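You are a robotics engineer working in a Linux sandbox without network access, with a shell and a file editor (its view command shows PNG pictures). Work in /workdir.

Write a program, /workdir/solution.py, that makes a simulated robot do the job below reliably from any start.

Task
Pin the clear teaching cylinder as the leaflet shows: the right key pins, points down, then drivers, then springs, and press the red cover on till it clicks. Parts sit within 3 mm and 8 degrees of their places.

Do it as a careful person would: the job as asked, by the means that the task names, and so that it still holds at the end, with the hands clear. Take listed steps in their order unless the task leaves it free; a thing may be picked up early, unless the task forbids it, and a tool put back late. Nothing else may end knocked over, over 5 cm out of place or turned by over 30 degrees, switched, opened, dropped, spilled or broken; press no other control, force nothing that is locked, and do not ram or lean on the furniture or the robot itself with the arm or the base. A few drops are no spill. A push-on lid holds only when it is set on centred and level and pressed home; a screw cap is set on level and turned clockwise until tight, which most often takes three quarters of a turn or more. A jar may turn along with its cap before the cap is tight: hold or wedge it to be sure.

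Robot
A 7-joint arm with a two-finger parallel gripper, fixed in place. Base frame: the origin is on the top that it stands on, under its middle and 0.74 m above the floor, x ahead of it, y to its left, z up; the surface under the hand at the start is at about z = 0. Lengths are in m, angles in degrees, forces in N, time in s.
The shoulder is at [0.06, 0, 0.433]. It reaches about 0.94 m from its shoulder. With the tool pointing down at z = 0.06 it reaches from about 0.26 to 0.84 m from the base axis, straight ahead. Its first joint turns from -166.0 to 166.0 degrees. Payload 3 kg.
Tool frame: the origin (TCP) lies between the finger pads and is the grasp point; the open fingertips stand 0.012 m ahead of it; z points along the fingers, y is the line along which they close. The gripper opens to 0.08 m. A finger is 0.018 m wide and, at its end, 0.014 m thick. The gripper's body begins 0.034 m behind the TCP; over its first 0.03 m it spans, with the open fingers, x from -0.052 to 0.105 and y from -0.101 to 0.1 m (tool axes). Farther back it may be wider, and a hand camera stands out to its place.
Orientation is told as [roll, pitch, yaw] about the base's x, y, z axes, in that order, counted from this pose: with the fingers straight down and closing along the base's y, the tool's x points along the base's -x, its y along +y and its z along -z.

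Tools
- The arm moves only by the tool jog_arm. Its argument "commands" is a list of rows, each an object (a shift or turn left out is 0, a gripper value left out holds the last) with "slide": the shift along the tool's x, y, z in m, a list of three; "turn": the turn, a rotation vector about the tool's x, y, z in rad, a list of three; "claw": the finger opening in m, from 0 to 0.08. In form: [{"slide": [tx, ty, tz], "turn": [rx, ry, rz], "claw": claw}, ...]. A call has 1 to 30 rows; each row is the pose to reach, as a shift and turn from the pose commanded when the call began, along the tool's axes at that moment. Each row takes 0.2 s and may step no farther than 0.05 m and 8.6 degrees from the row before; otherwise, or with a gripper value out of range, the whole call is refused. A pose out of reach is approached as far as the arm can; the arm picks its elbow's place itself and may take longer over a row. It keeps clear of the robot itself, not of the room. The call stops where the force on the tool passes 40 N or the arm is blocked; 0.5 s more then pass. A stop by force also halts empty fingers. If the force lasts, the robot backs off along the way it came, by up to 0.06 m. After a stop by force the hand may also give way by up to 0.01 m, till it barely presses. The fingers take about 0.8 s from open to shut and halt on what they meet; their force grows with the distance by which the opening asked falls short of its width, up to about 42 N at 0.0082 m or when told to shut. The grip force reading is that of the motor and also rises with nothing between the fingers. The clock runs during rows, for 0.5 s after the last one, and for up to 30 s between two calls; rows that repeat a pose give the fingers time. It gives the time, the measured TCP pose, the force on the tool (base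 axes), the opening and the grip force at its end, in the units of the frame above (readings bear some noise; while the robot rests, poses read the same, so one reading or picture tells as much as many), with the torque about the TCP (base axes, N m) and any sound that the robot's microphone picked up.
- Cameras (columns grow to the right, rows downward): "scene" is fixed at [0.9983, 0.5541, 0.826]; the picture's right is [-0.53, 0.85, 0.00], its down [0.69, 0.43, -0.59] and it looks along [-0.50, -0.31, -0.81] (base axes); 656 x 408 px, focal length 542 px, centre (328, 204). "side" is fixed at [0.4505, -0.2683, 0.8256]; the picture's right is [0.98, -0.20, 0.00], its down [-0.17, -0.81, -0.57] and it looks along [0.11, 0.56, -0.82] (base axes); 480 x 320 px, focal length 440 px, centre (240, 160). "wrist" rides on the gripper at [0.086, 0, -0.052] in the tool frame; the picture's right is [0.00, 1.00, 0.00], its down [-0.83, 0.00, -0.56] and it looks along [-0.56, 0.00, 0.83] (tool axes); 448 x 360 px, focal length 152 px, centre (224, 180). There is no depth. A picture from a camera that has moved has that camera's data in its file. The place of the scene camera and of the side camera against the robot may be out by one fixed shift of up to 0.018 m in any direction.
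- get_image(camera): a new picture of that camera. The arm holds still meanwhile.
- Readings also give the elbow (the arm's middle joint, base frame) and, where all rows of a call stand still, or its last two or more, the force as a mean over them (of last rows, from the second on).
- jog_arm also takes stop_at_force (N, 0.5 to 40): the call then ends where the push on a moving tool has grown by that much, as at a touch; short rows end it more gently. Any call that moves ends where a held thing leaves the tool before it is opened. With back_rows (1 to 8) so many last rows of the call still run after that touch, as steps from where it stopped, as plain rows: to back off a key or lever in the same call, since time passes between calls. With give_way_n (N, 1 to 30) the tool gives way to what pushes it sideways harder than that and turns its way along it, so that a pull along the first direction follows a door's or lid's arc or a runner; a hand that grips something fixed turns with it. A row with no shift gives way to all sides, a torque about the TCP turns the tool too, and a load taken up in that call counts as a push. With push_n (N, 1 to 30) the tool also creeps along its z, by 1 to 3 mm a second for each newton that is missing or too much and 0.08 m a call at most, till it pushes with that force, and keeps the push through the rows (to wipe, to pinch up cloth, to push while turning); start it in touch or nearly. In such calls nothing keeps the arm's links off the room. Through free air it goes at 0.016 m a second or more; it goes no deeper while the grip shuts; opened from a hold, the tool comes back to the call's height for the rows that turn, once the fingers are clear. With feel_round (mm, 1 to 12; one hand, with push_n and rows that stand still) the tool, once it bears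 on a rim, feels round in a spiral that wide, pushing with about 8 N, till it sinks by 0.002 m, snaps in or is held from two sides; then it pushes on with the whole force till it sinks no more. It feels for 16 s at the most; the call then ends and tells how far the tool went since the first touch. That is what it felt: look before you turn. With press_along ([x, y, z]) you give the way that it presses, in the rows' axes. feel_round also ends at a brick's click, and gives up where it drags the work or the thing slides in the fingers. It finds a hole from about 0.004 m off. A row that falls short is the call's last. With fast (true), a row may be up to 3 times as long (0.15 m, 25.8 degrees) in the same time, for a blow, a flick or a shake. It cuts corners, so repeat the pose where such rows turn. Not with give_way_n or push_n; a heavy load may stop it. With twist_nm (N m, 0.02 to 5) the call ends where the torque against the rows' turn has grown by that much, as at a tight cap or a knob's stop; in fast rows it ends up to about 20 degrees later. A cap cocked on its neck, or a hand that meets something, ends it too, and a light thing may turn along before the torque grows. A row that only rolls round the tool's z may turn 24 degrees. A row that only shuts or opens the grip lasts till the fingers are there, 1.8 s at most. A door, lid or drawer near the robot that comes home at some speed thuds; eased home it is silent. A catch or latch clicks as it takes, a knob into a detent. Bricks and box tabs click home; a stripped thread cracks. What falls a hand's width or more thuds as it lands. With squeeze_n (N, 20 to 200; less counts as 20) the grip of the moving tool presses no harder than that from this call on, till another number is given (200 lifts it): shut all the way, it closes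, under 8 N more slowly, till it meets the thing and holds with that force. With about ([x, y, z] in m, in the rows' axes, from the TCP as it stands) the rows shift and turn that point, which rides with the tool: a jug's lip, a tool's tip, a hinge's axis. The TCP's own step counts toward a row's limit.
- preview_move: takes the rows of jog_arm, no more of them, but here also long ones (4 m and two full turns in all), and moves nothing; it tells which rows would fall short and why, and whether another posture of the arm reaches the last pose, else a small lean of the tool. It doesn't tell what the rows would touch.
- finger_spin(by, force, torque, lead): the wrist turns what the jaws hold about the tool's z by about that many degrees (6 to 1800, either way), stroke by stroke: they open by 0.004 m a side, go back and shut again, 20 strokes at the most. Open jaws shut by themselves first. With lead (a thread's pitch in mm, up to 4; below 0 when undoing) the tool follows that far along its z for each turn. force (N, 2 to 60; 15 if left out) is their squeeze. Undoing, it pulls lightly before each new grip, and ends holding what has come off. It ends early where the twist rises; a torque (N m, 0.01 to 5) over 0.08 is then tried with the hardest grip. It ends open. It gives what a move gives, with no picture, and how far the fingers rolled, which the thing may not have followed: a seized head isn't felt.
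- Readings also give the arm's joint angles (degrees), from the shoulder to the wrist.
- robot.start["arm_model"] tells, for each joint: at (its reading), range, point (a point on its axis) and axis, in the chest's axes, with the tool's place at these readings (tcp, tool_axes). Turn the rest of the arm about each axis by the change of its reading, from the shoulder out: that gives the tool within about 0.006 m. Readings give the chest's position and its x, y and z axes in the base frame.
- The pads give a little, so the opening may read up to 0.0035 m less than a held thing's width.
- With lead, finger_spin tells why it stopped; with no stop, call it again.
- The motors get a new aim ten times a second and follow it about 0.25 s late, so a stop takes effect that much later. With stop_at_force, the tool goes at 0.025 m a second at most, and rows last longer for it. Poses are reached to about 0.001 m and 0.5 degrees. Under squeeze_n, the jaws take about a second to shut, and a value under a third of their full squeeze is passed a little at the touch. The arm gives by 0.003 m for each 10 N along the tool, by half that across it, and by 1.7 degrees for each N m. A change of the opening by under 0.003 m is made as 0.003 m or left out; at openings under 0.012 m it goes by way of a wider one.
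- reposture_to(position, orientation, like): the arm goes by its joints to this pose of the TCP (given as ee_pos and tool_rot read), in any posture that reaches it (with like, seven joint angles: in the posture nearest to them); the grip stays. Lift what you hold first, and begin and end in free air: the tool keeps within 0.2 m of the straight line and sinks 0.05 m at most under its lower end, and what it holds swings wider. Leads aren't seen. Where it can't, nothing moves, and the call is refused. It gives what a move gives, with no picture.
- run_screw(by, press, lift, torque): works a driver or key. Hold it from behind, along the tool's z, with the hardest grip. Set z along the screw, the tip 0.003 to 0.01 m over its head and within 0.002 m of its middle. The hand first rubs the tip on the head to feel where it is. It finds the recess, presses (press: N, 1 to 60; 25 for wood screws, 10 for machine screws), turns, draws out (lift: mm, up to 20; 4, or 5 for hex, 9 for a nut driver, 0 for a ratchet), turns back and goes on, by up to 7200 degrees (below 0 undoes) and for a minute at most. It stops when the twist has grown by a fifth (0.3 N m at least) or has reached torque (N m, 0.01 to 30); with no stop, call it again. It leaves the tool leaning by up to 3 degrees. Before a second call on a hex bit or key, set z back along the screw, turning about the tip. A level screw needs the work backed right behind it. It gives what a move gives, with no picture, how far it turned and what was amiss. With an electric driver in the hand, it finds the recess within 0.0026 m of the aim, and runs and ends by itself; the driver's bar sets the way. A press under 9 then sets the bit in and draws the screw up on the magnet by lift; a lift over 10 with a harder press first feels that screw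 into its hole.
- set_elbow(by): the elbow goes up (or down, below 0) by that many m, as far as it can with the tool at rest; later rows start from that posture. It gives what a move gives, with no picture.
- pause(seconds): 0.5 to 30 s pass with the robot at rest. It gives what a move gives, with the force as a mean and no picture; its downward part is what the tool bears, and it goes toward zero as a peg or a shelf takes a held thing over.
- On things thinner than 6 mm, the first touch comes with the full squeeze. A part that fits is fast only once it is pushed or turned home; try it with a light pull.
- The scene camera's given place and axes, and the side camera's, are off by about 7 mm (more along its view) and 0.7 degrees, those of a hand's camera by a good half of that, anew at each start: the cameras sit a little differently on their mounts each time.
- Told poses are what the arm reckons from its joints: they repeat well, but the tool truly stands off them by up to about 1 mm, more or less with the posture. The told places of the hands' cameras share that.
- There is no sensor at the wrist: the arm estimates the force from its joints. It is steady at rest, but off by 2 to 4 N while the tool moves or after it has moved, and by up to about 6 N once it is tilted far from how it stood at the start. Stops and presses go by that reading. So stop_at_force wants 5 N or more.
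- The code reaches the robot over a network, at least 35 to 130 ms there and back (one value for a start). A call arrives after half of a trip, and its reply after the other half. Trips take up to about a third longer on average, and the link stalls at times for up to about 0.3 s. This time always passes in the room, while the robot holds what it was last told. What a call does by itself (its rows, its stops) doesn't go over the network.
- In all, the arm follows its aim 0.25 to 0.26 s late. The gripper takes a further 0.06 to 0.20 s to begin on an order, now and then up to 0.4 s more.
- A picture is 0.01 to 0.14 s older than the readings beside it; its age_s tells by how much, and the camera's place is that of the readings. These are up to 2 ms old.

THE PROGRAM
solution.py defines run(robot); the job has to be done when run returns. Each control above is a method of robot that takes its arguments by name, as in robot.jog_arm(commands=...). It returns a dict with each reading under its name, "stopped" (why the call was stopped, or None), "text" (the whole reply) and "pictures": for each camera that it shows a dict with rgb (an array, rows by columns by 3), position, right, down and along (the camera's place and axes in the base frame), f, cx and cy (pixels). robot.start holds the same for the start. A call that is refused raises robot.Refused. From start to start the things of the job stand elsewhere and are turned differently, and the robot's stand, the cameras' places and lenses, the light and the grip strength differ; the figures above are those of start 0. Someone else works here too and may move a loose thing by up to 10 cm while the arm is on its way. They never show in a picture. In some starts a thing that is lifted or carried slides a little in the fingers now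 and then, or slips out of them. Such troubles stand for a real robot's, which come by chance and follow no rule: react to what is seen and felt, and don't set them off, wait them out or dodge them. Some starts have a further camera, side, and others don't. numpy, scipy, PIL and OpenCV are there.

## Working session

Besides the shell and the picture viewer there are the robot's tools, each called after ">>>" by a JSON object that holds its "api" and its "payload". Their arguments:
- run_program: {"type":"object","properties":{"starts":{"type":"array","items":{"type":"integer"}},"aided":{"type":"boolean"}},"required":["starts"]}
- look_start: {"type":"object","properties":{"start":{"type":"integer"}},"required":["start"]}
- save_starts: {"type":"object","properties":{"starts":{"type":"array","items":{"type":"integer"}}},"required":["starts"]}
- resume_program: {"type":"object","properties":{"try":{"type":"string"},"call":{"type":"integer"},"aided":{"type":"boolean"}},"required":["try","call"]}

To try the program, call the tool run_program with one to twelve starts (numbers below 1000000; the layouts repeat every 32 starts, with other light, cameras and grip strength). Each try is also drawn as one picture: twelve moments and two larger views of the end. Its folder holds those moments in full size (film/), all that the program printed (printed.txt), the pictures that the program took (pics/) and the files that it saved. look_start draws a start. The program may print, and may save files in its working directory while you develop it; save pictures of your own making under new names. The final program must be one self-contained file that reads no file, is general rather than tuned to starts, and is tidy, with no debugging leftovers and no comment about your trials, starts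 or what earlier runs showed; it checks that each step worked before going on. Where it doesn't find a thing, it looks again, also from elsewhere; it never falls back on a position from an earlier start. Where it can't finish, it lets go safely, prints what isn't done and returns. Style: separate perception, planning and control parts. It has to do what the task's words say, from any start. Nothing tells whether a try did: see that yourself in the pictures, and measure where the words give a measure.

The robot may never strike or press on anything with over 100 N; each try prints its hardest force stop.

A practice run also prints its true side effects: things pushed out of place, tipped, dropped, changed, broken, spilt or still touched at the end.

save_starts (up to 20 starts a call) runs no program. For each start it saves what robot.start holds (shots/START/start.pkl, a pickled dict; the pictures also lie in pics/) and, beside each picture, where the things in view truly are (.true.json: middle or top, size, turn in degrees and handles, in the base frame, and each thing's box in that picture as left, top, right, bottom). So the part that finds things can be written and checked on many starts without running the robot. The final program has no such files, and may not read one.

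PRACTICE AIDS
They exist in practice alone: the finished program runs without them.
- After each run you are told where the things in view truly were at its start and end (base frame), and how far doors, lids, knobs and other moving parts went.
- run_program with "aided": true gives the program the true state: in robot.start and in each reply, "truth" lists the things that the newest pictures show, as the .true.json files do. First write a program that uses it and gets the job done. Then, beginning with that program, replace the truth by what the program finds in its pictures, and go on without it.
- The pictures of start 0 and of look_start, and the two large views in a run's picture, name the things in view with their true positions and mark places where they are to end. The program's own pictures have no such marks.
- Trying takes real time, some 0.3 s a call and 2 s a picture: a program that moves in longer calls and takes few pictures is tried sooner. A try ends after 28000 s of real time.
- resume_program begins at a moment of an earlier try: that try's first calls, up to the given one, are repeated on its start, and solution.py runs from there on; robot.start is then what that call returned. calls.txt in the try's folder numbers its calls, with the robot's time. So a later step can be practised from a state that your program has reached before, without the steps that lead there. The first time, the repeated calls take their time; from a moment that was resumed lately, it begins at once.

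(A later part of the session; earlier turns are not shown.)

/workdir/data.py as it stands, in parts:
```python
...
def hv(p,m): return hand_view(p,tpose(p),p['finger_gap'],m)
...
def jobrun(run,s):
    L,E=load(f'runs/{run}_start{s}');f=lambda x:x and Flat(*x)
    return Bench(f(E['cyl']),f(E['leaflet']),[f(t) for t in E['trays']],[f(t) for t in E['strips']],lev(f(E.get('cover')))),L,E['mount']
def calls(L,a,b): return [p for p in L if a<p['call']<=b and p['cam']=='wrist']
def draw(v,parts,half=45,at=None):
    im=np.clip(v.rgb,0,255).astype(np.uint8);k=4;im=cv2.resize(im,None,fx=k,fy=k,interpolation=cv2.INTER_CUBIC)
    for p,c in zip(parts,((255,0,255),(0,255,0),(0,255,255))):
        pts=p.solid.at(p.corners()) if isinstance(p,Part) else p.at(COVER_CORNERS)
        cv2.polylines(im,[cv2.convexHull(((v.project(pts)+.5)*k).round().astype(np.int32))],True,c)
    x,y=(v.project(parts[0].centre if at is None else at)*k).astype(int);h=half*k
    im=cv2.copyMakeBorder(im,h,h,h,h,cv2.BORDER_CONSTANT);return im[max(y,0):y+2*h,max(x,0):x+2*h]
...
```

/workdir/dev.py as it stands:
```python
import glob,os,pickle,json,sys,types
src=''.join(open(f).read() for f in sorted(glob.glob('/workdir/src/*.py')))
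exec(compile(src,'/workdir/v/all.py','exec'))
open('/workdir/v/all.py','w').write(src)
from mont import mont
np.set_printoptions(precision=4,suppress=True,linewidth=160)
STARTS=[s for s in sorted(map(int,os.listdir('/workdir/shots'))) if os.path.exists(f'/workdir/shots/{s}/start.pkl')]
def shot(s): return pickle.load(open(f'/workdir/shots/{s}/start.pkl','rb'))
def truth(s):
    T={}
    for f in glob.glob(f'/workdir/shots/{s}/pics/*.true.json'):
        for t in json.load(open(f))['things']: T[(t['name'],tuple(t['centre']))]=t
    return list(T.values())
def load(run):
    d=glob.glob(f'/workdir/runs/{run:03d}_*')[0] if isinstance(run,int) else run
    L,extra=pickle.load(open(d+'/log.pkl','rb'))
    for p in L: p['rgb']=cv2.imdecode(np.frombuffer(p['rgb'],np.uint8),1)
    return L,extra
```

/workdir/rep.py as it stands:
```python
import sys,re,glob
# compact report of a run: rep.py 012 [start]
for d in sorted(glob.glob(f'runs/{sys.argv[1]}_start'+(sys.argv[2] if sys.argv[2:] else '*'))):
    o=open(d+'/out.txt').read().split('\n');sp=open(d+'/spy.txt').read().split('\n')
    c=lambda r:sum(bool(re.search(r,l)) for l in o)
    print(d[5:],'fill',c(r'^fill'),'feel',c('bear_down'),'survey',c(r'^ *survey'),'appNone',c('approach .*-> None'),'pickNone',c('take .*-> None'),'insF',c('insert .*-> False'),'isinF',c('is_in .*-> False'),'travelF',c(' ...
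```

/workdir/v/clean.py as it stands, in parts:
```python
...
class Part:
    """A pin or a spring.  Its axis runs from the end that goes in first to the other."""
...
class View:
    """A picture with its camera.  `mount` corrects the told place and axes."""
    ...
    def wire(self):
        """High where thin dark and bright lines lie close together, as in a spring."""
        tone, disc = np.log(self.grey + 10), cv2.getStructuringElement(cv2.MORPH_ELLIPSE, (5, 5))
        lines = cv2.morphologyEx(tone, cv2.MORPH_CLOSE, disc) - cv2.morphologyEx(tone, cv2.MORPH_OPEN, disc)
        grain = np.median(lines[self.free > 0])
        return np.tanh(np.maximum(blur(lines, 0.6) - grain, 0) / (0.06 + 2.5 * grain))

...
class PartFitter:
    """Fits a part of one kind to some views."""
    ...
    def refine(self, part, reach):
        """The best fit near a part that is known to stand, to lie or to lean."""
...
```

>>> {"api": "run_program", "payload": {"starts": [174,192,193,194,195,196,197,198,199,200,201,202], "aided": true}}

```text
start 174: the program ran to its end; ended at 576 s after 359 calls; force stops 1, the hardest at 40 N; side effects: none; picture: runs/054_start174/film.png
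truly, at the start (base frame, m): green key pin middle [0.566, 0.269, 0.018], turned 47.0 degrees; brass driver pin middle [0.424, 0.046, 0.015], turned 44.0 degrees; pin spring middle [0.725, 0.237, 0.012], turned -34.0 degrees; red key pin middle [0.507, 0.204, 0.015], turned 47.0 degrees; brass driver pin middle [0.395, 0.077, 0.015], turned 44.0 degrees; pin spring middle [0.685, 0.305, 0.012], turned -168.0 degrees; purple key pin middle [0.607, 0.126, 0.017], turned 116.0 degrees; brass driver pin middle [0.366, 0.107, 0.015], turned 44.0 degrees; pin spring middle [0.598, 0.343, 0.016], turned 45.0 degrees; yellow key pin middle [0.537, 0.237, 0.017], turned 47.0 degrees; brass driver pin middle [0.337, 0.137, 0.015], turned 44.0 degrees; pin spring middle [0.568, 0.373, 0.016], turned 45.0 degrees; blue key pin middle [0.549, 0.082, 0.016], turned 50.0 degrees; brass driver pin middle [0.242, 0.241, 0.011], turned -15.0 degrees; pin spring middle [0.507, 0.441, 0.007], turned -149.0 degrees; red spring cover middle [0.707, 0.368, 0.008], turned 123.0 degrees
truly, at the end (base frame, m): green key pin middle [0.412, 0.254, 0.067], turned 55.0 degrees; brass driver pin middle [0.441, 0.285, 0.092], turned 147.0 degrees; pin spring middle [0.456, 0.299, 0.115], turned 78.0 degrees; red key pin middle [0.427, 0.269, 0.07], turned 58.0 degrees; pin spring middle [0.47, 0.314, 0.115], turned -78.0 degrees; purple key pin middle [0.441, 0.284, 0.064], turned -147.0 degrees; brass driver pin middle [0.455, 0.299, 0.092], turned 125.0 degrees; pin spring middle [0.426, 0.269, 0.115], turned 119.0 degrees; yellow key pin middle [0.455, 0.299, 0.069], turned 28.0 degrees; pin spring middle [0.441, 0.284, 0.115], turned 7.0 degrees; blue key pin middle [0.471, 0.314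, 0.066], turned 147.0 degrees; brass driver pin middle [0.427, 0.268, 0.092], turned 57.0 degrees; pin spring middle [0.412, 0.254, 0.115], turned -149.0 degrees; red spring cover middle [0.441, 0.284, 0.129], turned 46.0 degrees; teaching cylinder middle [0.427, 0.269, 0.064], turned 46.0 degrees; orange key pin middle [0.477, 0.172, 0.014], turned 47.0 degrees
Done: the key pins, drivers and springs are in, and the cover has clicked.

start 192: the program ran to its end; ended at 679 s after 412 calls; force stops 5, the hardest at 40 N; side effects: none; picture: runs/054_start192/film.png
truly, at the start (base frame, m): green key pin middle [0.558, 0.313, 0.018], turned 45.0 degrees; brass driver pin middle [0.33, 0.094, 0.015], turned 20.0 degrees; pin spring middle [0.684, 0.303, 0.012], turned 45.0 degrees; red key pin middle [0.496, 0.251, 0.015], turned 45.0 degrees; brass driver pin middle [0.316, 0.133, 0.015], turned 20.0 degrees; pin spring middle [0.637, 0.242, 0.012], turned 179.0 degrees; purple key pin middle [0.53, 0.118, 0.017], turned 90.0 degrees; brass driver pin middle [0.302, 0.173, 0.015], turned 20.0 degrees; pin spring middle [0.594, 0.425, 0.016], turned 42.0 degrees; yellow key pin middle [0.527, 0.282, 0.017], turned 45.0 degrees; brass driver pin middle [0.288, 0.212, 0.015], turned 20.0 degrees; pin spring middle [0.563, 0.393, 0.012], turned -92.0 degrees; blue key pin middle [0.562, 0.153, 0.016], turned -22.0 degrees; brass driver pin middle [0.273, 0.252, 0.015], turned 20.0 degrees; pin spring middle [0.485, 0.511, 0.012], turned -103.0 degrees; red spring cover middle [0.629, 0.53, 0.008], turned 116.0 degrees
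truly, at the end (base frame, m): green key pin middle [0.415, 0.323, 0.067], turned 45.0 degrees; brass driver pin middle [0.475, 0.383, 0.092], turned 132.0 degrees; pin spring middle [0.415, 0.323, 0.115], turned 117.0 degrees; red key pin middle [0.43, 0.339, 0.07], turned 45.0 degrees; brass driver pin middle [0.459, 0.368, 0.092], turned 109.0 degrees; pin spring middle [0.43, 0.339, 0.115], turned 143.0 degrees; purple key pin middle [0.445, 0.353, 0.064], turned -180.0 degrees; brass driver pin middle [0.43, 0.338, 0.092], turned 98.0 degrees; yellow key pin middle [0.459, 0.367, 0.069], turned 52.0 degrees; brass driver pin middle [0.445, 0.353, 0.092], turned 82.0 degrees; pin spring middle [0.475, 0.383, 0.115], turned -8.0 degrees; blue key pin middle [0.475, 0.383, 0.066], turned 72.0 degrees; brass driver pin middle [0.416, 0.323, 0.092], turned -33.0 degrees; pin spring middle [0.459, 0.368, 0.115], turned -81.0 degrees; red spring cover middle [0.445, 0.353, 0.129], turned 45.0 degrees; teaching cylinder middle [0.43, 0.338, 0.064], turned 45.0 degrees
Done: the key pins, drivers and springs are in, and the cover has clicked.

start 193: the program ran to its end; ended at 609 s after 366 calls; force stops 1, the hardest at 40 N; side effects: none; picture: runs/054_start193/film.png
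truly, at the start (base frame, m): green key pin middle [0.616, -0.323, 0.018], turned 0.0 degrees; brass driver pin middle [0.338, -0.368, 0.015], turned -16.0 degrees; pin spring middle [0.613, -0.441, 0.012], turned 24.0 degrees; red key pin middle [0.528, -0.323, 0.015], turned 0.0 degrees; brass driver pin middle [0.349, -0.327, 0.015], turned -16.0 degrees; pin spring middle [0.723, -0.386, 0.016], turned 1.0 degrees; purple key pin middle [0.567, -0.438, 0.017], turned -107.0 degrees; brass driver pin middle [0.361, -0.287, 0.015], turned -16.0 degrees; pin spring middle [0.722, -0.344, 0.016], turned 1.0 degrees; yellow key pin middle [0.572, -0.323, 0.017], turned 0.0 degrees; brass driver pin middle [0.372, -0.246, 0.015], turned -16.0 degrees; pin spring middle [0.721, -0.302, 0.016], turned 1.0 degrees; blue key pin middle [0.454, -0.414, 0.016], turned 135.0 degrees; brass driver pin middle [0.383, -0.206, 0.015], turned -16.0 degrees; pin spring middle [0.734, -0.161, 0.012], turned -85.0 degrees; red spring cover middle [0.847, -0.27, 0.008], turned 158.0 degrees
truly, at the end (base frame, m): green key pin middle [0.523, -0.215, 0.067], turned 0.0 degrees; brass driver pin middle [0.608, -0.215, 0.092], turned -74.0 degrees; pin spring middle [0.607, -0.215, 0.115], turned -45.0 degrees; red key pin middle [0.544, -0.214, 0.07], turned 0.0 degrees; brass driver pin middle [0.545, -0.215, 0.092], turned -79.0 degrees; purple key pin middle [0.565, -0.215, 0.064], turned 176.0 degrees; brass driver pin middle [0.523, -0.214, 0.092], turned -91.0 degrees; pin spring middle [0.586, -0.214, 0.115], turned 92.0 degrees; yellow key pin middle [0.586, -0.215, 0.069], turned 0.0 degrees; brass driver pin middle [0.565, -0.215, 0.092], turned -99.0 degrees; pin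 spring middle [0.544, -0.215, 0.115], turned 83.0 degrees; blue key pin middle [0.607, -0.215, 0.066], turned 56.0 degrees; brass driver pin middle [0.586, -0.215, 0.092], turned -68.0 degrees; red spring cover middle [0.565, -0.215, 0.128], turned -180.0 degrees; teaching cylinder middle [0.544, -0.215, 0.064], turned 0.0 degrees; orange key pin middle [0.484, -0.323, 0.014], turned 0.0 degrees
Done: the key pins, drivers and springs are in, and the cover has clicked.

start 194: the program ran to its end; ended at 566 s after 356 calls; force stops 2, the hardest at 40 N; side effects: none; picture: runs/054_start194/film.png
truly, at the start (base frame, m): green key pin middle [0.273, 0.566, 0.018], turned 90.0 degrees; brass driver pin middle [0.319, 0.278, 0.015], turned 86.0 degrees; pin spring middle [0.275, 0.663, 0.016], turned 85.0 degrees; red key pin middle [0.273, 0.478, 0.015], turned 90.0 degrees; brass driver pin middle [0.277, 0.282, 0.015], turned 86.0 degrees; pin spring middle [0.273, 0.615, 0.012], turned 157.0 degrees; purple key pin middle [0.37, 0.559, 0.017], turned -106.0 degrees; brass driver pin middle [0.235, 0.285, 0.015], turned 86.0 degrees; pin spring middle [0.192, 0.67, 0.016], turned 85.0 degrees; yellow key pin middle [0.273, 0.522, 0.017], turned 90.0 degrees; brass driver pin middle [0.193, 0.288, 0.015], turned 86.0 degrees; pin spring middle [0.15, 0.673, 0.016], turned 85.0 degrees; blue key pin middle [0.308, 0.377, 0.016], turned 43.0 degrees; brass driver pin middle [0.045, 0.327, 0.011], turned 170.0 degrees; pin spring middle [0.065, 0.481, 0.012], turned 120.0 degrees; red spring cover middle [0.159, 0.764, 0.008], turned 149.0 degrees
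truly, at the end (base frame, m): green key pin middle [0.166, 0.469, 0.067], turned 91.0 degrees; brass driver pin middle [0.166, 0.553, 0.092], turned 2.0 degrees; pin spring middle [0.165, 0.553, 0.115], turned 167.0 degrees; red key pin middle [0.165, 0.49, 0.07], turned 87.0 degrees; brass driver pin middle [0.166, 0.532, 0.092], turned -178.0 degrees; pin spring middle [0.165, 0.469, 0.115], turned 83.0 degrees; purple key pin middle [0.166, 0.511, 0.064], turned -12.0 degrees; brass driver pin middle [0.166, 0.49, 0.092], turned 171.0 degrees; pin spring middle [0.165, 0.49, 0.115], turned 145.0 degrees; yellow key pin middle [0.166, 0.533, 0.069], turned 89.0 degrees; brass driver pin middle [0.166, 0.511, 0.092], turned 168.0 degrees; pin spring middle [0.166, 0.511, 0.115], turned 24.0 degrees; blue key pin middle [0.166, 0.553, 0.066], turned 147.0 degrees; brass driver pin middle [0.166, 0.469, 0.092], turned -138.0 degrees; pin spring middle [0.166, 0.532, 0.115], turned 111.0 degrees; red spring cover middle [0.166, 0.511, 0.128], turned 90.0 degrees
Done: the key pins, drivers and springs are in, and the cover has clicked.

start 195: the program ran to its end; ended at 585 s after 370 calls; force stops 2, the hardest at 40 N; side effects: none; picture: runs/054_start195/film.png
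truly, at the start (base frame, m): green key pin middle [0.555, 0.324, 0.018], turned 47.0 degrees; brass driver pin middle [0.384, 0.113, 0.015], turned 46.0 degrees; pin spring middle [0.643, 0.243, 0.012], turned -102.0 degrees; red key pin middle [0.495, 0.26, 0.015], turned 47.0 degrees; brass driver pin middle [0.354, 0.142, 0.015], turned 46.0 degrees; pin spring middle [0.625, 0.327, 0.012], turned -96.0 degrees; purple key pin middle [0.554, 0.175, 0.017], turned -71.0 degrees; brass driver pin middle [0.324, 0.171, 0.015], turned 46.0 degrees; pin spring middle [0.611, 0.413, 0.016], turned 49.0 degrees; yellow key pin middle [0.525, 0.292, 0.017], turned 47.0 degrees; brass driver pin middle [0.293, 0.2, 0.015], turned 46.0 degrees; pin spring middle [0.58, 0.441, 0.016], turned 49.0 degrees; blue key pin middle [0.434, 0.077, 0.016], turned -71.0 degrees; brass driver pin middle [0.241, 0.322, 0.011], turned 16.0 degrees; pin spring middle [0.377, 0.478, 0.012], turned 49.0 degrees; red spring cover middle [0.708, 0.441, 0.008], turned 144.0 degrees
truly, at the end (base frame, m): green key pin middle [0.416, 0.324, 0.067], turned 63.0 degrees; brass driver pin middle [0.475, 0.383, 0.092], turned 143.0 degrees; pin spring middle [0.431, 0.338, 0.115], turned -1.0 degrees; red key pin middle [0.43, 0.338, 0.07], turned 58.0 degrees; brass driver pin middle [0.445, 0.353, 0.092], turned 134.0 degrees; pin spring middle [0.416, 0.324, 0.115], turned 3.0 degrees; purple key pin middle [0.445, 0.353, 0.064], turned 17.0 degrees; brass driver pin middle [0.43, 0.339, 0.092], turned 123.0 degrees; pin spring middle [0.46, 0.368, 0.115], turned 120.0 degrees; yellow key pin middle [0.46, 0.368, 0.069], turned 57.0 degrees; brass driver pin middle [0.461, 0.368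, 0.092], turned 127.0 degrees; blue key pin middle [0.476, 0.383, 0.066], turned 34.0 degrees; brass driver pin middle [0.416, 0.323, 0.092], turned 45.0 degrees; pin spring middle [0.446, 0.353, 0.115], turned 27.0 degrees; red spring cover middle [0.445, 0.353, 0.128], turned -135.0 degrees; teaching cylinder middle [0.431, 0.338, 0.064], turned 45.0 degrees
Done: the key pins, drivers and springs are in, and the cover has clicked.

start 196: the program ran to its end; ended at 767 s after 469 calls; force stops 1, the hardest at 40 N; side effects: none; picture: runs/054_start196/film.png
truly, at the start (base frame, m): green key pin middle [0.668, 0.274, 0.014], turned -55.0 degrees; brass driver pin middle [0.457, 0.086, 0.015], turned 48.0 degrees; pin spring middle [0.779, 0.258, 0.012], turned 74.0 degrees; red key pin middle [0.566, 0.18, 0.015], turned 45.0 degrees; brass driver pin middle [0.426, 0.114, 0.015], turned 48.0 degrees; pin spring middle [0.698, 0.313, 0.016], turned 45.0 degrees; purple key pin middle [0.58, 0.041, 0.017], turned 79.0 degrees; brass driver pin middle [0.394, 0.142, 0.015], turned 48.0 degrees; pin spring middle [0.668, 0.343, 0.016], turned 45.0 degrees; yellow key pin middle [0.598, 0.211, 0.017], turned 45.0 degrees; brass driver pin middle [0.363, 0.17, 0.015], turned 48.0 degrees; pin spring middle [0.639, 0.373, 0.016], turned 45.0 degrees; blue key pin middle [0.621, 0.075, 0.016], turned -12.0 degrees; brass driver pin middle [0.332, 0.198, 0.015], turned 48.0 degrees; pin spring middle [0.561, 0.438, 0.012], turned -91.0 degrees; red spring cover middle [0.685, 0.513, 0.008], turned -153.0 degrees
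truly, at the end (base frame, m): green key pin middle [0.486, 0.253, 0.067], turned -125.0 degrees; brass driver pin middle [0.486, 0.253, 0.092], turned 142.0 degrees; red key pin middle [0.5, 0.268, 0.07], turned 56.0 degrees; brass driver pin middle [0.515, 0.282, 0.092], turned 142.0 degrees; purple key pin middle [0.515, 0.282, 0.064], turned 12.0 degrees; brass driver pin middle [0.545, 0.312, 0.092], turned -10.0 degrees; yellow key pin middle [0.53, 0.297, 0.069], turned 56.0 degrees; brass driver pin middle [0.531, 0.298, 0.092], turned 119.0 degrees; blue key pin middle [0.545, 0.312, 0.066], turned 123.0 degrees; brass driver pin middle [0.5, 0.267, 0.092], turned 123.0 degrees; red spring cover middle [0.516, 0.282, 0.128], turned -135.0 degrees; teaching cylinder middle [0.501, 0.267, 0.064], turned 45.0 degrees; orange key pin middle [0.535, 0.149, 0.014], turned 45.0 degrees; pink key pin middle [0.648, 0.192, 0.023], turned 45.0 degrees; numbered pin rack middle [0.602, 0.175, 0.006], turned 45.0 degrees; spring rack middle [0.668, 0.343, 0.006], turned 45.0 degrees
Done: the key pins, drivers and springs are in, and the cover has clicked.

start 197: the program ran to its end; ended at 631 s after 367 calls; force stops 0; side effects: none; picture: runs/054_start197/film.png
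truly, at the start (base frame, m): green key pin middle [0.572, 0.348, 0.018], turned 44.0 degrees; brass driver pin middle [0.459, 0.145, 0.015], turned 63.0 degrees; pin spring middle [0.683, 0.284, 0.012], turned 125.0 degrees; red key pin middle [0.509, 0.286, 0.015], turned 44.0 degrees; brass driver pin middle [0.422, 0.164, 0.015], turned 63.0 degrees; pin spring middle [0.637, 0.364, 0.012], turned 56.0 degrees; purple key pin middle [0.642, 0.269, 0.017], turned 158.0 degrees; brass driver pin middle [0.384, 0.184, 0.015], turned 63.0 degrees; pin spring middle [0.644, 0.432, 0.016], turned 44.0 degrees; yellow key pin middle [0.541, 0.317, 0.017], turned 44.0 degrees; brass driver pin middle [0.347, 0.203, 0.015], turned 63.0 degrees; pin spring middle [0.614, 0.463, 0.016], turned 44.0 degrees; blue key pin middle [0.614, 0.227, 0.016], turned -44.0 degrees; brass driver pin middle [0.321, 0.362, 0.011], turned -115.0 degrees; pin spring middle [0.502, 0.536, 0.012], turned 145.0 degrees; red spring cover middle [0.672, 0.544, 0.008], turned 140.0 degrees
truly, at the end (base frame, m): green key pin middle [0.45, 0.357, 0.067], turned 17.0 degrees; brass driver pin middle [0.509, 0.416, 0.092], turned 147.0 degrees; pin spring middle [0.465, 0.372, 0.115], turned -149.0 degrees; red key pin middle [0.465, 0.372, 0.07], turned 45.0 degrees; brass driver pin middle [0.494, 0.401, 0.092], turned 145.0 degrees; pin spring middle [0.509, 0.416, 0.115], turned 161.0 degrees; purple key pin middle [0.48, 0.387, 0.064], turned -122.0 degrees; brass driver pin middle [0.479, 0.387, 0.092], turned 129.0 degrees; pin spring middle [0.45, 0.357, 0.115], turned 117.0 degrees; yellow key pin middle [0.495, 0.402, 0.069], turned 44.0 degrees; brass driver pin middle [0.465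, 0.371, 0.092], turned 119.0 degrees; pin spring middle [0.494, 0.402, 0.115], turned 112.0 degrees; blue key pin middle [0.509, 0.416, 0.066], turned 36.0 degrees; brass driver pin middle [0.45, 0.357, 0.092], turned -146.0 degrees; red spring cover middle [0.48, 0.387, 0.128], turned -135.0 degrees; teaching cylinder middle [0.465, 0.372, 0.064], turned 45.0 degrees
Done: the key pins, drivers and springs are in, and the cover has clicked.

start 198: the program ran to its end; ended at 601 s after 368 calls; force stops 3, the hardest at 40 N; side effects: none; picture: runs/054_start198/film.png
truly, at the start (base frame, m): green key pin middle [0.57, -0.211, 0.018], turned 0.0 degrees; brass driver pin middle [0.361, -0.299, 0.011], turned -8.0 degrees; pin spring middle [0.799, -0.168, 0.012], turned 115.0 degrees; red key pin middle [0.482, -0.211, 0.015], turned 0.0 degrees; brass driver pin middle [0.338, -0.171, 0.015], turned 8.0 degrees; pin spring middle [0.631, -0.256, 0.012], turned 4.0 degrees; purple key pin middle [0.619, -0.312, 0.017], turned 109.0 degrees; brass driver pin middle [0.332, -0.13, 0.015], turned 8.0 degrees; pin spring middle [0.665, -0.18, 0.016], turned 0.0 degrees; yellow key pin middle [0.526, -0.211, 0.017], turned 0.0 degrees; brass driver pin middle [0.326, -0.088, 0.015], turned 8.0 degrees; pin spring middle [0.714, -0.139, 0.007], turned 99.0 degrees; blue key pin middle [0.403, -0.324, 0.016], turned 78.0 degrees; brass driver pin middle [0.321, -0.047, 0.015], turned 8.0 degrees; pin spring middle [0.654, -0.037, 0.012], turned 67.0 degrees; red spring cover middle [0.782, -0.055, 0.008], turned 72.0 degrees
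truly, at the end (base frame, m): green key pin middle [0.469, -0.117, 0.067], turned 13.0 degrees; brass driver pin middle [0.469, -0.117, 0.092], turned -77.0 degrees; pin spring middle [0.49, -0.117, 0.115], turned -162.0 degrees; red key pin middle [0.49, -0.117, 0.07], turned 0.0 degrees; brass driver pin middle [0.49, -0.117, 0.092], turned 94.0 degrees; pin spring middle [0.553, -0.117, 0.115], turned 95.0 degrees; purple key pin middle [0.511, -0.116, 0.064], turned -166.0 degrees; brass driver pin middle [0.553, -0.116, 0.092], turned 19.0 degrees; pin spring middle [0.532, -0.117, 0.115], turned 76.0 degrees; yellow key pin middle [0.532, -0.117, 0.069], turned -1.0 degrees; brass driver pin middle [0.533, -0.116, 0.092], turned -31.0 degrees; pin spring middle [0.469, -0.117, 0.115], turned -163.0 degrees; blue key pin middle [0.553, -0.116, 0.066], turned 8.0 degrees; brass driver pin middle [0.511, -0.117, 0.092], turned 103.0 degrees; pin spring middle [0.51, -0.116, 0.115], turned 159.0 degrees; red spring cover middle [0.511, -0.116, 0.128], turned 0.0 degrees
Done: the key pins, drivers and springs are in, and the cover has clicked.

start 199: the program ran to its end; ended at 865 s after 498 calls; force stops 3, the hardest at 40 N; side effects: none; picture: runs/054_start199/film.png
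truly, at the start (base frame, m): green key pin middle [0.545, 0.234, 0.018], turned 43.0 degrees; brass driver pin middle [0.439, 0.032, 0.015], turned 58.0 degrees; pin spring middle [0.709, 0.255, 0.012], turned -48.0 degrees; red key pin middle [0.481, 0.175, 0.015], turned 43.0 degrees; brass driver pin middle [0.404, 0.054, 0.015], turned 58.0 degrees; pin spring middle [0.581, 0.274, 0.012], turned -158.0 degrees; purple key pin middle [0.531, 0.153, 0.021], turned 43.0 degrees; brass driver pin middle [0.368, 0.076, 0.015], turned 58.0 degrees; pin spring middle [0.598, 0.343, 0.016], turned 45.0 degrees; yellow key pin middle [0.513, 0.204, 0.017], turned 43.0 degrees; brass driver pin middle [0.333, 0.099, 0.015], turned 58.0 degrees; pin spring middle [0.568, 0.373, 0.016], turned 45.0 degrees; blue key pin middle [0.503, 0.02, 0.016], turned -86.0 degrees; brass driver pin middle [0.286, 0.273, 0.011], turned 160.0 degrees; pin spring middle [0.475, 0.427, 0.012], turned 148.0 degrees; red spring cover middle [0.634, 0.521, 0.008], turned 22.0 degrees
truly, at the end (base frame, m): green key pin middle [0.415, 0.253, 0.067], turned 42.0 degrees; brass driver pin middle [0.46, 0.298, 0.092], turned -13.0 degrees; pin spring middle [0.475, 0.312, 0.115], turned 34.0 degrees; red key pin middle [0.43, 0.268, 0.07], turned 55.0 degrees; brass driver pin middle [0.475, 0.312, 0.092], turned 147.0 degrees; pin spring middle [0.415, 0.252, 0.115], turned -152.0 degrees; purple key pin middle [0.445, 0.282, 0.064], turned 101.0 degrees; brass driver pin middle [0.431, 0.268, 0.092], turned 148.0 degrees; pin spring middle [0.46, 0.297, 0.115], turned 120.0 degrees; yellow key pin middle [0.46, 0.297, 0.069], turned 29.0 degrees; brass driver pin middle [0.444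, 0.282, 0.092], turned 145.0 degrees; pin spring middle [0.445, 0.282, 0.115], turned 106.0 degrees; blue key pin middle [0.475, 0.312, 0.066], turned -167.0 degrees; brass driver pin middle [0.415, 0.253, 0.092], turned 122.0 degrees; pin spring middle [0.431, 0.267, 0.115], turned 156.0 degrees; red spring cover middle [0.445, 0.282, 0.128], turned 45.0 degrees
Done: the key pins, drivers and springs are in, and the cover has clicked.

start 200: the program ran to its end; ended at 546 s after 346 calls; force stops 0; side effects: none; picture: runs/054_start200/film.png
truly, at the start (base frame, m): green key pin middle [0.616, 0.237, 0.018], turned 43.0 degrees; brass driver pin middle [0.432, 0.024, 0.015], turned 24.0 degrees; pin spring middle [0.718, 0.177, 0.012], turned -20.0 degrees; red key pin middle [0.552, 0.177, 0.015], turned 43.0 degrees; brass driver pin middle [0.415, 0.063, 0.015], turned 24.0 degrees; pin spring middle [0.698, 0.313, 0.016], turned 45.0 degrees; purple key pin middle [0.65, 0.106, 0.017], turned 96.0 degrees; brass driver pin middle [0.399, 0.101, 0.015], turned 24.0 degrees; pin spring middle [0.668, 0.343, 0.016], turned 45.0 degrees; yellow key pin middle [0.584, 0.207, 0.017], turned 43.0 degrees; brass driver pin middle [0.382, 0.14, 0.015], turned 24.0 degrees; pin spring middle [0.479, 0.365, 0.012], turned 144.0 degrees; blue key pin middle [0.561, 0.024, 0.016], turned -117.0 degrees; brass driver pin middle [0.365, 0.178, 0.015], turned 24.0 degrees; pin spring middle [0.511, 0.449, 0.012], turned -169.0 degrees; red spring cover middle [0.653, 0.513, 0.008], turned -7.0 degrees
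truly, at the end (base frame, m): green key pin middle [0.487, 0.253, 0.067], turned 43.0 degrees; brass driver pin middle [0.546, 0.313, 0.092], turned -55.0 degrees; pin spring middle [0.487, 0.253, 0.115], turned 69.0 degrees; red key pin middle [0.502, 0.268, 0.07], turned 58.0 degrees; brass driver pin middle [0.516, 0.283, 0.092], turned 123.0 degrees; pin spring middle [0.531, 0.297, 0.115], turned 125.0 degrees; purple key pin middle [0.517, 0.283, 0.064], turned -169.0 degrees; brass driver pin middle [0.487, 0.253, 0.092], turned 114.0 degrees; yellow key pin middle [0.531, 0.298, 0.069], turned 66.0 degrees; brass driver pin middle [0.531, 0.298, 0.092], turned 78.0 degrees; pin spring middle [0.546, 0.313, 0.115], turned 127.0 degrees; blue key pin middle [0.546, 0.313, 0.066], turned 170.0 degrees; brass driver pin middle [0.501, 0.268, 0.092], turned 103.0 degrees; pin spring middle [0.516, 0.283, 0.115], turned -159.0 degrees; red spring cover middle [0.516, 0.283, 0.128], turned 45.0 degrees; teaching cylinder middle [0.501, 0.268, 0.064], turned 45.0 degrees
Done: the key pins, drivers and springs are in, and the cover has clicked.

start 201: the program ran to its end; ended at 834 s after 488 calls; force stops 2, the hardest at 40 N; side effects: none; picture: runs/054_start201/film.png
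truly, at the start (base frame, m): green key pin middle [0.616, -0.223, 0.018], turned 0.0 degrees; brass driver pin middle [0.34, -0.243, 0.015], turned -4.0 degrees; pin spring middle [0.783, -0.333, 0.012], turned 139.0 degrees; red key pin middle [0.528, -0.223, 0.015], turned 0.0 degrees; brass driver pin middle [0.343, -0.201, 0.015], turned -4.0 degrees; pin spring middle [0.671, -0.26, 0.012], turned 62.0 degrees; purple key pin middle [0.55, -0.273, 0.021], turned 0.0 degrees; brass driver pin middle [0.346, -0.159, 0.015], turned -4.0 degrees; pin spring middle [0.737, -0.158, 0.016], turned 2.0 degrees; yellow key pin middle [0.572, -0.223, 0.017], turned 0.0 degrees; brass driver pin middle [0.349, -0.117, 0.015], turned -4.0 degrees; pin spring middle [0.735, -0.116, 0.016], turned 2.0 degrees; blue key pin middle [0.462, -0.326, 0.016], turned 7.0 degrees; brass driver pin middle [0.352, -0.075, 0.015], turned -4.0 degrees; pin spring middle [0.728, -0.021, 0.012], turned 64.0 degrees; red spring cover middle [0.854, -0.236, 0.008], turned 30.0 degrees
truly, at the end (base frame, m): green key pin middle [0.523, -0.115, 0.067], turned 0.0 degrees; brass driver pin middle [0.587, -0.115, 0.092], turned -79.0 degrees; pin spring middle [0.544, -0.115, 0.115], turned -125.0 degrees; red key pin middle [0.544, -0.115, 0.07], turned 8.0 degrees; pin spring middle [0.566, -0.115, 0.115], turned 161.0 degrees; purple key pin middle [0.565, -0.115, 0.064], turned 91.0 degrees; brass driver pin middle [0.523, -0.115, 0.092], turned 93.0 degrees; pin spring middle [0.607, -0.114, 0.115], turned 78.0 degrees; yellow key pin middle [0.587, -0.115, 0.069], turned -1.0 degrees; pin spring middle [0.586, -0.114, 0.115], turned 53.0 degrees; blue key pin middle [0.607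, -0.115, 0.066], turned 105.0 degrees; pin spring middle [0.523, -0.115, 0.115], turned 77.0 degrees; red spring cover middle [0.565, -0.115, 0.128], turned 0.0 degrees; teaching cylinder middle [0.544, -0.115, 0.064], turned 0.0 degrees; orange key pin middle [0.484, -0.223, 0.014], turned 0.0 degrees; pink key pin middle [0.594, -0.273, 0.023], turned 0.0 degrees
Done: the key pins, drivers and springs are in, and the cover has clicked.

start 202: the program ran to its end; ended at 575 s after 370 calls; force stops 0; side effects: none; picture: runs/054_start202/film.png
truly, at the start (base frame, m): green key pin middle [0.572, 0.249, 0.018], turned 41.0 degrees; brass driver pin middle [0.369, 0.057, 0.015], turned 48.0 degrees; pin spring middle [0.765, 0.284, 0.012], turned 122.0 degrees; red key pin middle [0.505, 0.192, 0.015], turned 41.0 degrees; brass driver pin middle [0.338, 0.085, 0.015], turned 48.0 degrees; pin spring middle [0.577, 0.345, 0.016], turned 46.0 degrees; purple key pin middle [0.629, 0.156, 0.017], turned 178.0 degrees; brass driver pin middle [0.307, 0.113, 0.015], turned 48.0 degrees; pin spring middle [0.547, 0.375, 0.016], turned 46.0 degrees; yellow key pin middle [0.539, 0.221, 0.017], turned 41.0 degrees; brass driver pin middle [0.276, 0.141, 0.015], turned 48.0 degrees; pin spring middle [0.517, 0.404, 0.016], turned 46.0 degrees; blue key pin middle [0.538, 0.055, 0.016], turned 83.0 degrees; brass driver pin middle [0.375, 0.139, 0.011], turned 96.0 degrees; pin spring middle [0.48, 0.487, 0.007], turned -167.0 degrees; red spring cover middle [0.694, 0.354, 0.008], turned 151.0 degrees
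truly, at the end (base frame, m): green key pin middle [0.416, 0.253, 0.067], turned 49.0 degrees; brass driver pin middle [0.431, 0.268, 0.092], turned 147.0 degrees; brass driver pin middle [0.445, 0.283, 0.092], turned 146.0 degrees; purple key pin middle [0.445, 0.283, 0.064], turned -108.0 degrees; pin spring middle [0.445, 0.283, 0.115], turned -35.0 degrees; yellow key pin middle [0.46, 0.297, 0.069], turned 40.0 degrees; brass driver pin middle [0.476, 0.313, 0.092], turned 146.0 degrees; blue key pin middle [0.475, 0.312, 0.066], turned -171.0 degrees; pin spring middle [0.461, 0.297, 0.115], turned 150.0 degrees; red spring cover middle [0.446, 0.283, 0.129], turned -135.0 degrees; teaching cylinder middle [0.431, 0.268, 0.064], turned 45.0 degrees; orange key pin middle [0.472, 0.163, 0.014], turned 41.0 degrees; numbered pin rack middle [0.541, 0.184, 0.006], turned 41.0 degrees; pink key pin middle [0.588, 0.197, 0.023], turned 41.0 degrees; spring rack middle [0.547, 0.374, 0.006], turned 46.0 degrees; driver rack middle [0.306, 0.113, 0.006], turned 48.0 degrees
Done: the key pins, drivers and springs are in, and the cover has clicked.
```

```bash
cd /workdir; ls runs/054_start196 runs/054_start196/film; ls runs/054_start196/pics | tail -8; python3 rep.py 054 2>&1 | cut -c1-200 | tail -60
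```

```text
runs/054_start196:
calls.txt
film
film.png
log.pkl
out.txt
pics
printed.txt
solution.py
spy.txt

runs/054_start196/film:
00_0s.png
01_26s.png
02_57s.png
03_110s.png
04_142s.png
05_180s.png
06_241s.png
07_309s.png
08_383s.png
09_477s.png
10_624s.png
11_767s.png
495_wrist.json
495_wrist.png
499_wrist.json
499_wrist.png
504_wrist.json
504_wrist.png
513_wrist.json
513_wrist.png
054_start174 fill 15 feel 6 survey 1 appNone 0 pickNone 0 insF 0 isinF 0 travelF 0 moveF 0 elbow 0 heard [('353', 'snap')] hard [('1', '40')] left [] []
054_start192 fill 15 feel 11 survey 2 appNone 1 pickNone 0 insF 0 isinF 0 travelF 0 moveF 1 elbow 0 heard [('406', 'snap')] hard [('5', '40')] left [] []
054_start193 fill 15 feel 7 survey 1 appNone 0 pickNone 0 insF 0 isinF 0 travelF 0 moveF 0 elbow 0 heard [('360', 'snap')] hard [('1', '40')] left [] []
054_start194 fill 15 feel 5 survey 1 appNone 0 pickNone 0 insF 0 isinF 0 travelF 0 moveF 0 elbow 0 heard [('350', 'snap')] hard [('2', '40')] left [] []
054_start195 fill 15 feel 5 survey 1 appNone 0 pickNone 0 insF 0 isinF 0 travelF 0 moveF 1 elbow 0 heard [('364', 'snap')] hard [('2', '40')] left [] []
054_start196 fill 15 feel 7 survey 3 appNone 0 pickNone 0 insF 1 isinF 0 travelF 1 moveF 3 elbow 0 heard [('139', 'thud'), ('463', 'snap')] hard [('1', '40')] left ['139', '227'] []
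054_start197 fill 15 feel 6 survey 1 appNone 0 pickNone 0 insF 0 isinF 0 travelF 0 moveF 0 elbow 0 heard [('361', 'snap')] hard [] left [] []
054_start198 fill 15 feel 6 survey 1 appNone 0 pickNone 0 insF 0 isinF 0 travelF 0 moveF 0 elbow 0 heard [('362', 'snap')] hard [('3', '40')] left [] []
054_start199 fill 15 feel 7 survey 4 appNone 5 pickNone 0 insF 0 isinF 1 travelF 0 moveF 0 elbow 0 heard [('492', 'snap')] hard [('3', '40')] left [] []
054_start200 fill 15 feel 3 survey 1 appNone 0 pickNone 0 insF 0 isinF 0 travelF 0 moveF 0 elbow 0 heard [('340', 'snap')] hard [] left [] []
054_start201 fill 15 feel 9 survey 3 appNone 1 pickNone 0 insF 1 isinF 0 travelF 1 moveF 1 elbow 0 heard [('185', 'thud'), ('482', 'snap')] hard [('2', '40')] left ['185'] []
054_start202 fill 15 feel 4 survey 1 appNone 0 pickNone 0 insF 0 isinF 0 travelF 0 moveF 0 elbow 0 heard [('364', 'snap')] hard [] left [] []
```

```bash
cd /workdir; cat runs/054_start196/pics/513_wrist.json | head -40; tail -30 runs/054_start196/calls.txt | cut -c1-160; grep -n -B3 -A28 "approach.*-> None" runs/054_start199/out.txt | cut -c1-250 | head -90
```

```text
{"position": [0.4548, 0.2217, 0.2526], "right": [-0.7058, 0.7084, -0.0054], "down": [0.5837, 0.5858, 0.5623], "along": [0.4015, 0.3938, -0.8269], "f": 152.4, "cx": 224.0, "cy": 180.0, "age_s": 0.042}440 723.2 s get_image
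441 725.6 s jog_arm
442 726.8 s jog_arm
443 728.4 s jog_arm
444 728.5 s get_image
445 731.5 s jog_arm
446 733.2 s jog_arm
447 735.2 s jog_arm
448 737.6 s jog_arm
449 737.7 s get_image
450 739.0 s jog_arm
451 741.8 s jog_arm
452 745.1 s jog_arm
453 745.2 s get_image
454 746.2 s jog_arm
455 747.4 s jog_arm
456 748.4 s jog_arm
457 749.6 s jog_arm
458 749.7 s get_image
459 751.3 s jog_arm
460 752.3 s jog_arm
461 756.6 s jog_arm
462 757.6 s jog_arm
463 761.9 s jog_arm
464 762.8 s jog_arm
465 763.8 s jog_arm
466 764.8 s jog_arm
467 764.9 s get_image
468 766.0 s jog_arm
469 767.2 s jog_arm
119-  check_cylinder #301-301  -> None F(444.8 281.9 44.8)
120- is_in #297-301 spring 1 -> True
121-fill #250-301 spring 1 -> None
122:  approach #301-311 opt[spring(597.8 343.3 16.0 0.32) P(597.8 343.3 26.0|60 0 0) g28] spring(597.8 343.3 16.0 0.32) -> None
123-  approach #311-319 opt[spring(568.1 373.6 16.0 0.32) P(568.1 373.6 26.0|75 0 0) g28] spring(568.1 373.6 16.0 0.32) -> opt[spring(569.0 373.4 16.0 0.35) P(569.0 373.4 26.0|75 0 0) g28] err [-0.6 -0.8  0. ] pin sp
124-  take #319-321 opt[spring(569.0 373.4 16.0 0.35) P(569.0 373.4 26.0|75 0 0) g28] -> spring_0^-90(0.4 0.0 10.5 0.35)
125- fetch #301-322 spring 2 -> spring_0^-90(0.4 0.0 10.5 0.35)
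126-  check_cylinder #325-325  -> None F(445.2 281.4 44.9) inhand [ 1.1 -0.2 11. ] tilt 0
127-  lower #326-327 P(445.0 281.6 141.5|135 0 0) -> False P(445.1 281.4 150.3|135 0 -0) [0.6, -0.2, 0.7] 
128-  bear_down #327-328 -> False P(443.9 282.6 140.4|135 0 0) [1.6, -0.3, 1.6] it sank and bears again, or is held from two sides
129- insert #322-330 spring_0^-90(0.4 0.0 10.5 0.35) 2 -> True
130-  check_cylinder #331-331  -> None F(445.1 281.5 44.8)
131- is_in #330-331 spring 2 -> True
132-fill #301-331 spring 2 -> None
133:  approach #331-339 opt[spring(706.6 255.7 12.0 0.32) P(706.6 255.7 22.0|53 0 0) g28] spring(706.6 255.7 12.0 0.32) -> None
134-  choose #339-339 spring 3 -> None
135- fetch #331-339 spring 3 -> None
136- let_go #339-340 -> None
137- tour #340-367 -> [10]
138- survey #367-367 [10] -> None F(445.1 281.5 44.8) S(634.9 522.3 6.8|0.2 0.6 22.6) 1 2 orange(448.3 143.5 13.5 0.54) pink(563.0 180.2 22.5 0.27) spring_41(430.9 196.7 7.0 0.32) spring(599.8 343.8 16.0 0.31)
139:  approach #367-377 opt[spring(599.8 343.8 16.0 0.31) P(599.8 343.8 26.0|60 0 0) g28] spring(599.8 343.8 16.0 0.31) -> None
140:  approach #377-385 opt[spring(707.6 254.2 12.0 0.29) P(707.6 254.2 22.0|52 0 0) g28] spring(707.6 254.2 12.0 0.29) -> None
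141:  approach #385-394 pinch[spring_45(458.2 222.9 17.0 0.25) P(460.8 220.2 28.6|135 -24 0) g40] spring_45(458.2 222.9 17.0 0.25) -> None
142-  choose #394-394 spring 3 -> None
143- fetch #367-394 spring 3 -> None
144- let_go #394-395 -> None
145- tour #395-421 -> [9]
146- survey #421-421 [9] -> None F(445.1 281.5 44.8) S(632.8 520.9 8.1|0.1 0.0 22.3) 1 2 orange(448.4 145.6 13.5 0.48) pink(561.3 180.8 22.5 0.30) spring(598.2 342.6 16.0 0.37) spring(707.3 254.8 12.0 0.37)
147-  approach #421-429 opt[spring(598.2 342.6 16.0 0.37) P(598.2 342.6 26.0|60 0 0) g28] spring(598.2 342.6 16.0 0.37) -> opt[spring(599.4 344.3 16.0 0.39) P(599.4 344.3 26.0|60 0 0) g28] err [-1.8 -0.5  0. ] pin sp
148-  take #429-431 opt[spring(599.4 344.3 16.0 0.39) P(599.4 344.3 26.0|60 0 0) g28] -> spring_180^-90(0.7 -0.0 9.9 0.39)
149- fetch #421-432 spring 3 -> spring_180^-90(0.7 -0.0 9.9 0.39)
150-  check_cylinder #435-435  -> None F(445.3 281.9 44.8) inhand [ 2.6  0.3 10.4] tilt 0
151-  lower #436-437 P(459.7 297.2 141.5|135 -0 0) -> False P(459.8 297.3 149.8|135 -0 -0) [0.2, 0.2, 2.0] 
152-  bear_down #437-438 -> False P(457.5 298.6 140.3|135 0 0) [0.8, 0.4, 3.0] it sank and bears again, or is held from two sides
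153- insert #432-440 spring_180^-90(0.7 -0.0 9.9 0.39) 3 -> True
154-  check_cylinder #441-441  -> None F(445.1 282.1 44.8)
155-  check_cylinder #444-444  -> None F(445.2 281.7 44.8)
156- is_in #440-444 spring 3 -> True
157-fill #331-444 spring 3 -> None
158-  approach #444-453 opt[spring(707.3 254.8 12.0 0.37) P(707.3 254.8 22.0|53 0 0) g28] spring(707.3 254.8 12.0 0.37) -> opt[spring(708.5 254.1 12.0 0.38) P(708.5 254.1 22.0|53 0 0) g28] err [ 1.  -0.1  0. ] pin sp
159-  take #453-455 opt[spring(708.5 254.1 12.0 0.38) P(708.5 254.1 22.0|53 0 0) g28] -> spring_0^-90(-0.5 -0.0 10.8 0.38)
160- fetch #444-456 spring 4 -> spring_0^-90(-0.5 -0.0 10.8 0.38)
161-  check_cylinder #459-459  -> None F(445.4 282.0 44.8) inhand [-1.1  0.1 10.5] tilt 0
162- insert #456-463 spring_0^-90(-0.5 -0.0 10.8 0.38) 4 -> True
163-  check_cylinder #464-464  -> None F(445.2 281.9 44.8)
164-  check_cylinder #467-467  -> None F(445.4 282.1 45.0)
165- is_in #463-467 spring 4 -> True
166-fill #444-467 spring 4 -> None
167-   approach_cover #467-473 P(631.5 520.4 17.5|22 -10 0) 0.0480 -> P(632.4 519.9 17.4|22 -10 0) S(633.7 520.4 8.0|0.1 0.5 22.3) true [0.634, 0.521, 0.008] yaw 22.0 tilt 0 z [0.0, 0.016]
168-  take_cover #467-476 opt[None P(631.5 520.4 17.5|22 -10 0) g48] -> S(-0.3 -0.8 9.4|-179.7 -10.4 179.9)
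169-   see_held_cover #478-478 -> S(-0.8 -0.2 9.6|-179.7 -9.4 -180.0)  on cyl S(1.0 -54.9 170.5|-0.1 -1.0 0.0) S(484.9 243.9 170.5|-0.1 -1.0 45.0) true [0.484, 0.244, 0.171] yaw 45.0 tilt 0 z [0.162, 0.179]
```

```bash
cd /workdir; grep "survey" runs/054_start199/out.txt | sed 's/driver([^)]*)//g' | cut -c1-700; cat > t125.py <<'E'
from data import *
B,L,m=jobrun('054',199)
IM=[]
for a,b,c in((301,311,(597.8,343.3,16)),(331,339,(706.6,255.7,12)),(367,377,(599.8,343.8,16)),(377,385,(707.6,254.2,12)),(421,429,(598.2,342.6,16))):
    V=[hv(p,m) for p in calls(L,a,b)];part=Part('spring',np.array(c)/1e3)
    fit=PartFitter(V,'spring').refine(part,.005);near=PartFitter(V[-1:],'spring').refine(fit,.003)
    print(len(V),fit.score,near.score,near.centre)
    v=V[-1];im=draw(v,[near],30)
    w=View(dict(calls(L,a,b)[-1],rgb=np.repeat(v.wire[...,None],3,2)*255),m)
    IM.append(np.vstack([im,draw(w,[near],30)]))
    tone=np.log(v.grey+10);disc=cv2.getStructuringElement(cv2.MORPH_ELLIPSE,(5,5))
    lines=cv2.morphologyEx(tone,cv2.MORPH_CLOSE,disc)-cv2.morphologyEx(tone,cv2.MORPH_OPEN,disc);print('grain',np.median(lines[v.free>0]),'grey',np.median(v.grey))
cv2.imwrite('v/a.png',np.hstack(IM)[:,:,::-1])
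E
python3 t125.py
```

```text
 survey #42-42 [14] -> None F(445.5 282.6 44.9) S(633.5 520.8 7.8|-0.1 0.1 22.4) 1 2 red(480.8 174.1 15.0 0.47) orange(449.5 143.9 13.5 0.50) yellow(513.9 204.4 16.5 0.40) green(546.5 234.3 18.0 0.46) blue(502.9 19.3 15.5 0.57) purple(531.5 152.1 21.0 0.36)      pink(564.6 181.8 22.5 0.28) spring(580.9 272.8 12.0 0.38) spring(476.1 425.1 12.0 0.35) spring(597.8 343.3 16.0 0.32) spring(568.1 373.6 16.0 0.32) spring(706.6 255.7 12.0 0.32)
 survey #297-297 [9] -> None F(445.0 281.7 44.9) S(633.5 520.5 8.6|-0.2 -0.0 22.3) 1 2 orange(448.2 144.5 13.5 0.44) pink(565.0 182.6 22.5 0.33) spring(597.8 343.3 16.0 0.32) spring(568.1 373.6 16.0 0.32) spring(706.6 255.7 12.0 0.32) spring_41(430.9 196.7 7.0 0.32)
 survey #367-367 [10] -> None F(445.1 281.5 44.8) S(634.9 522.3 6.8|0.2 0.6 22.6) 1 2 orange(448.3 143.5 13.5 0.54) pink(563.0 180.2 22.5 0.27) spring_41(430.9 196.7 7.0 0.32) spring(599.8 343.8 16.0 0.31)
 survey #421-421 [9] -> None F(445.1 281.5 44.8) S(632.8 520.9 8.1|0.1 0.0 22.3) 1 2 orange(448.4 145.6 13.5 0.48) pink(561.3 180.8 22.5 0.30) spring(598.2 342.6 16.0 0.37) spring(707.3 254.8 12.0 0.37)
2 0.22479094328642757 0.34752038546970915 [0.5986 0.3444 0.016 ]
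grain 0.020558357 grey 121.666664
2 0.2152420878645901 0.2925502407935358 [0.71   0.2547 0.012 ]
grain 0.019108772 grey 135.33333
2 0.17852478163037697 0.2802984373910086 [0.5984 0.343  0.016 ]
grain 0.020051003 grey 124.333336
2 0.22163079741223302 0.3091630320395193 [0.7092 0.2538 0.012 ]
grain 0.019472122 grey 134.0
2 0.23624579559973422 0.38674657685416086 [0.5994 0.3443 0.016 ]
grain 0.02070427 grey 120.666664
```

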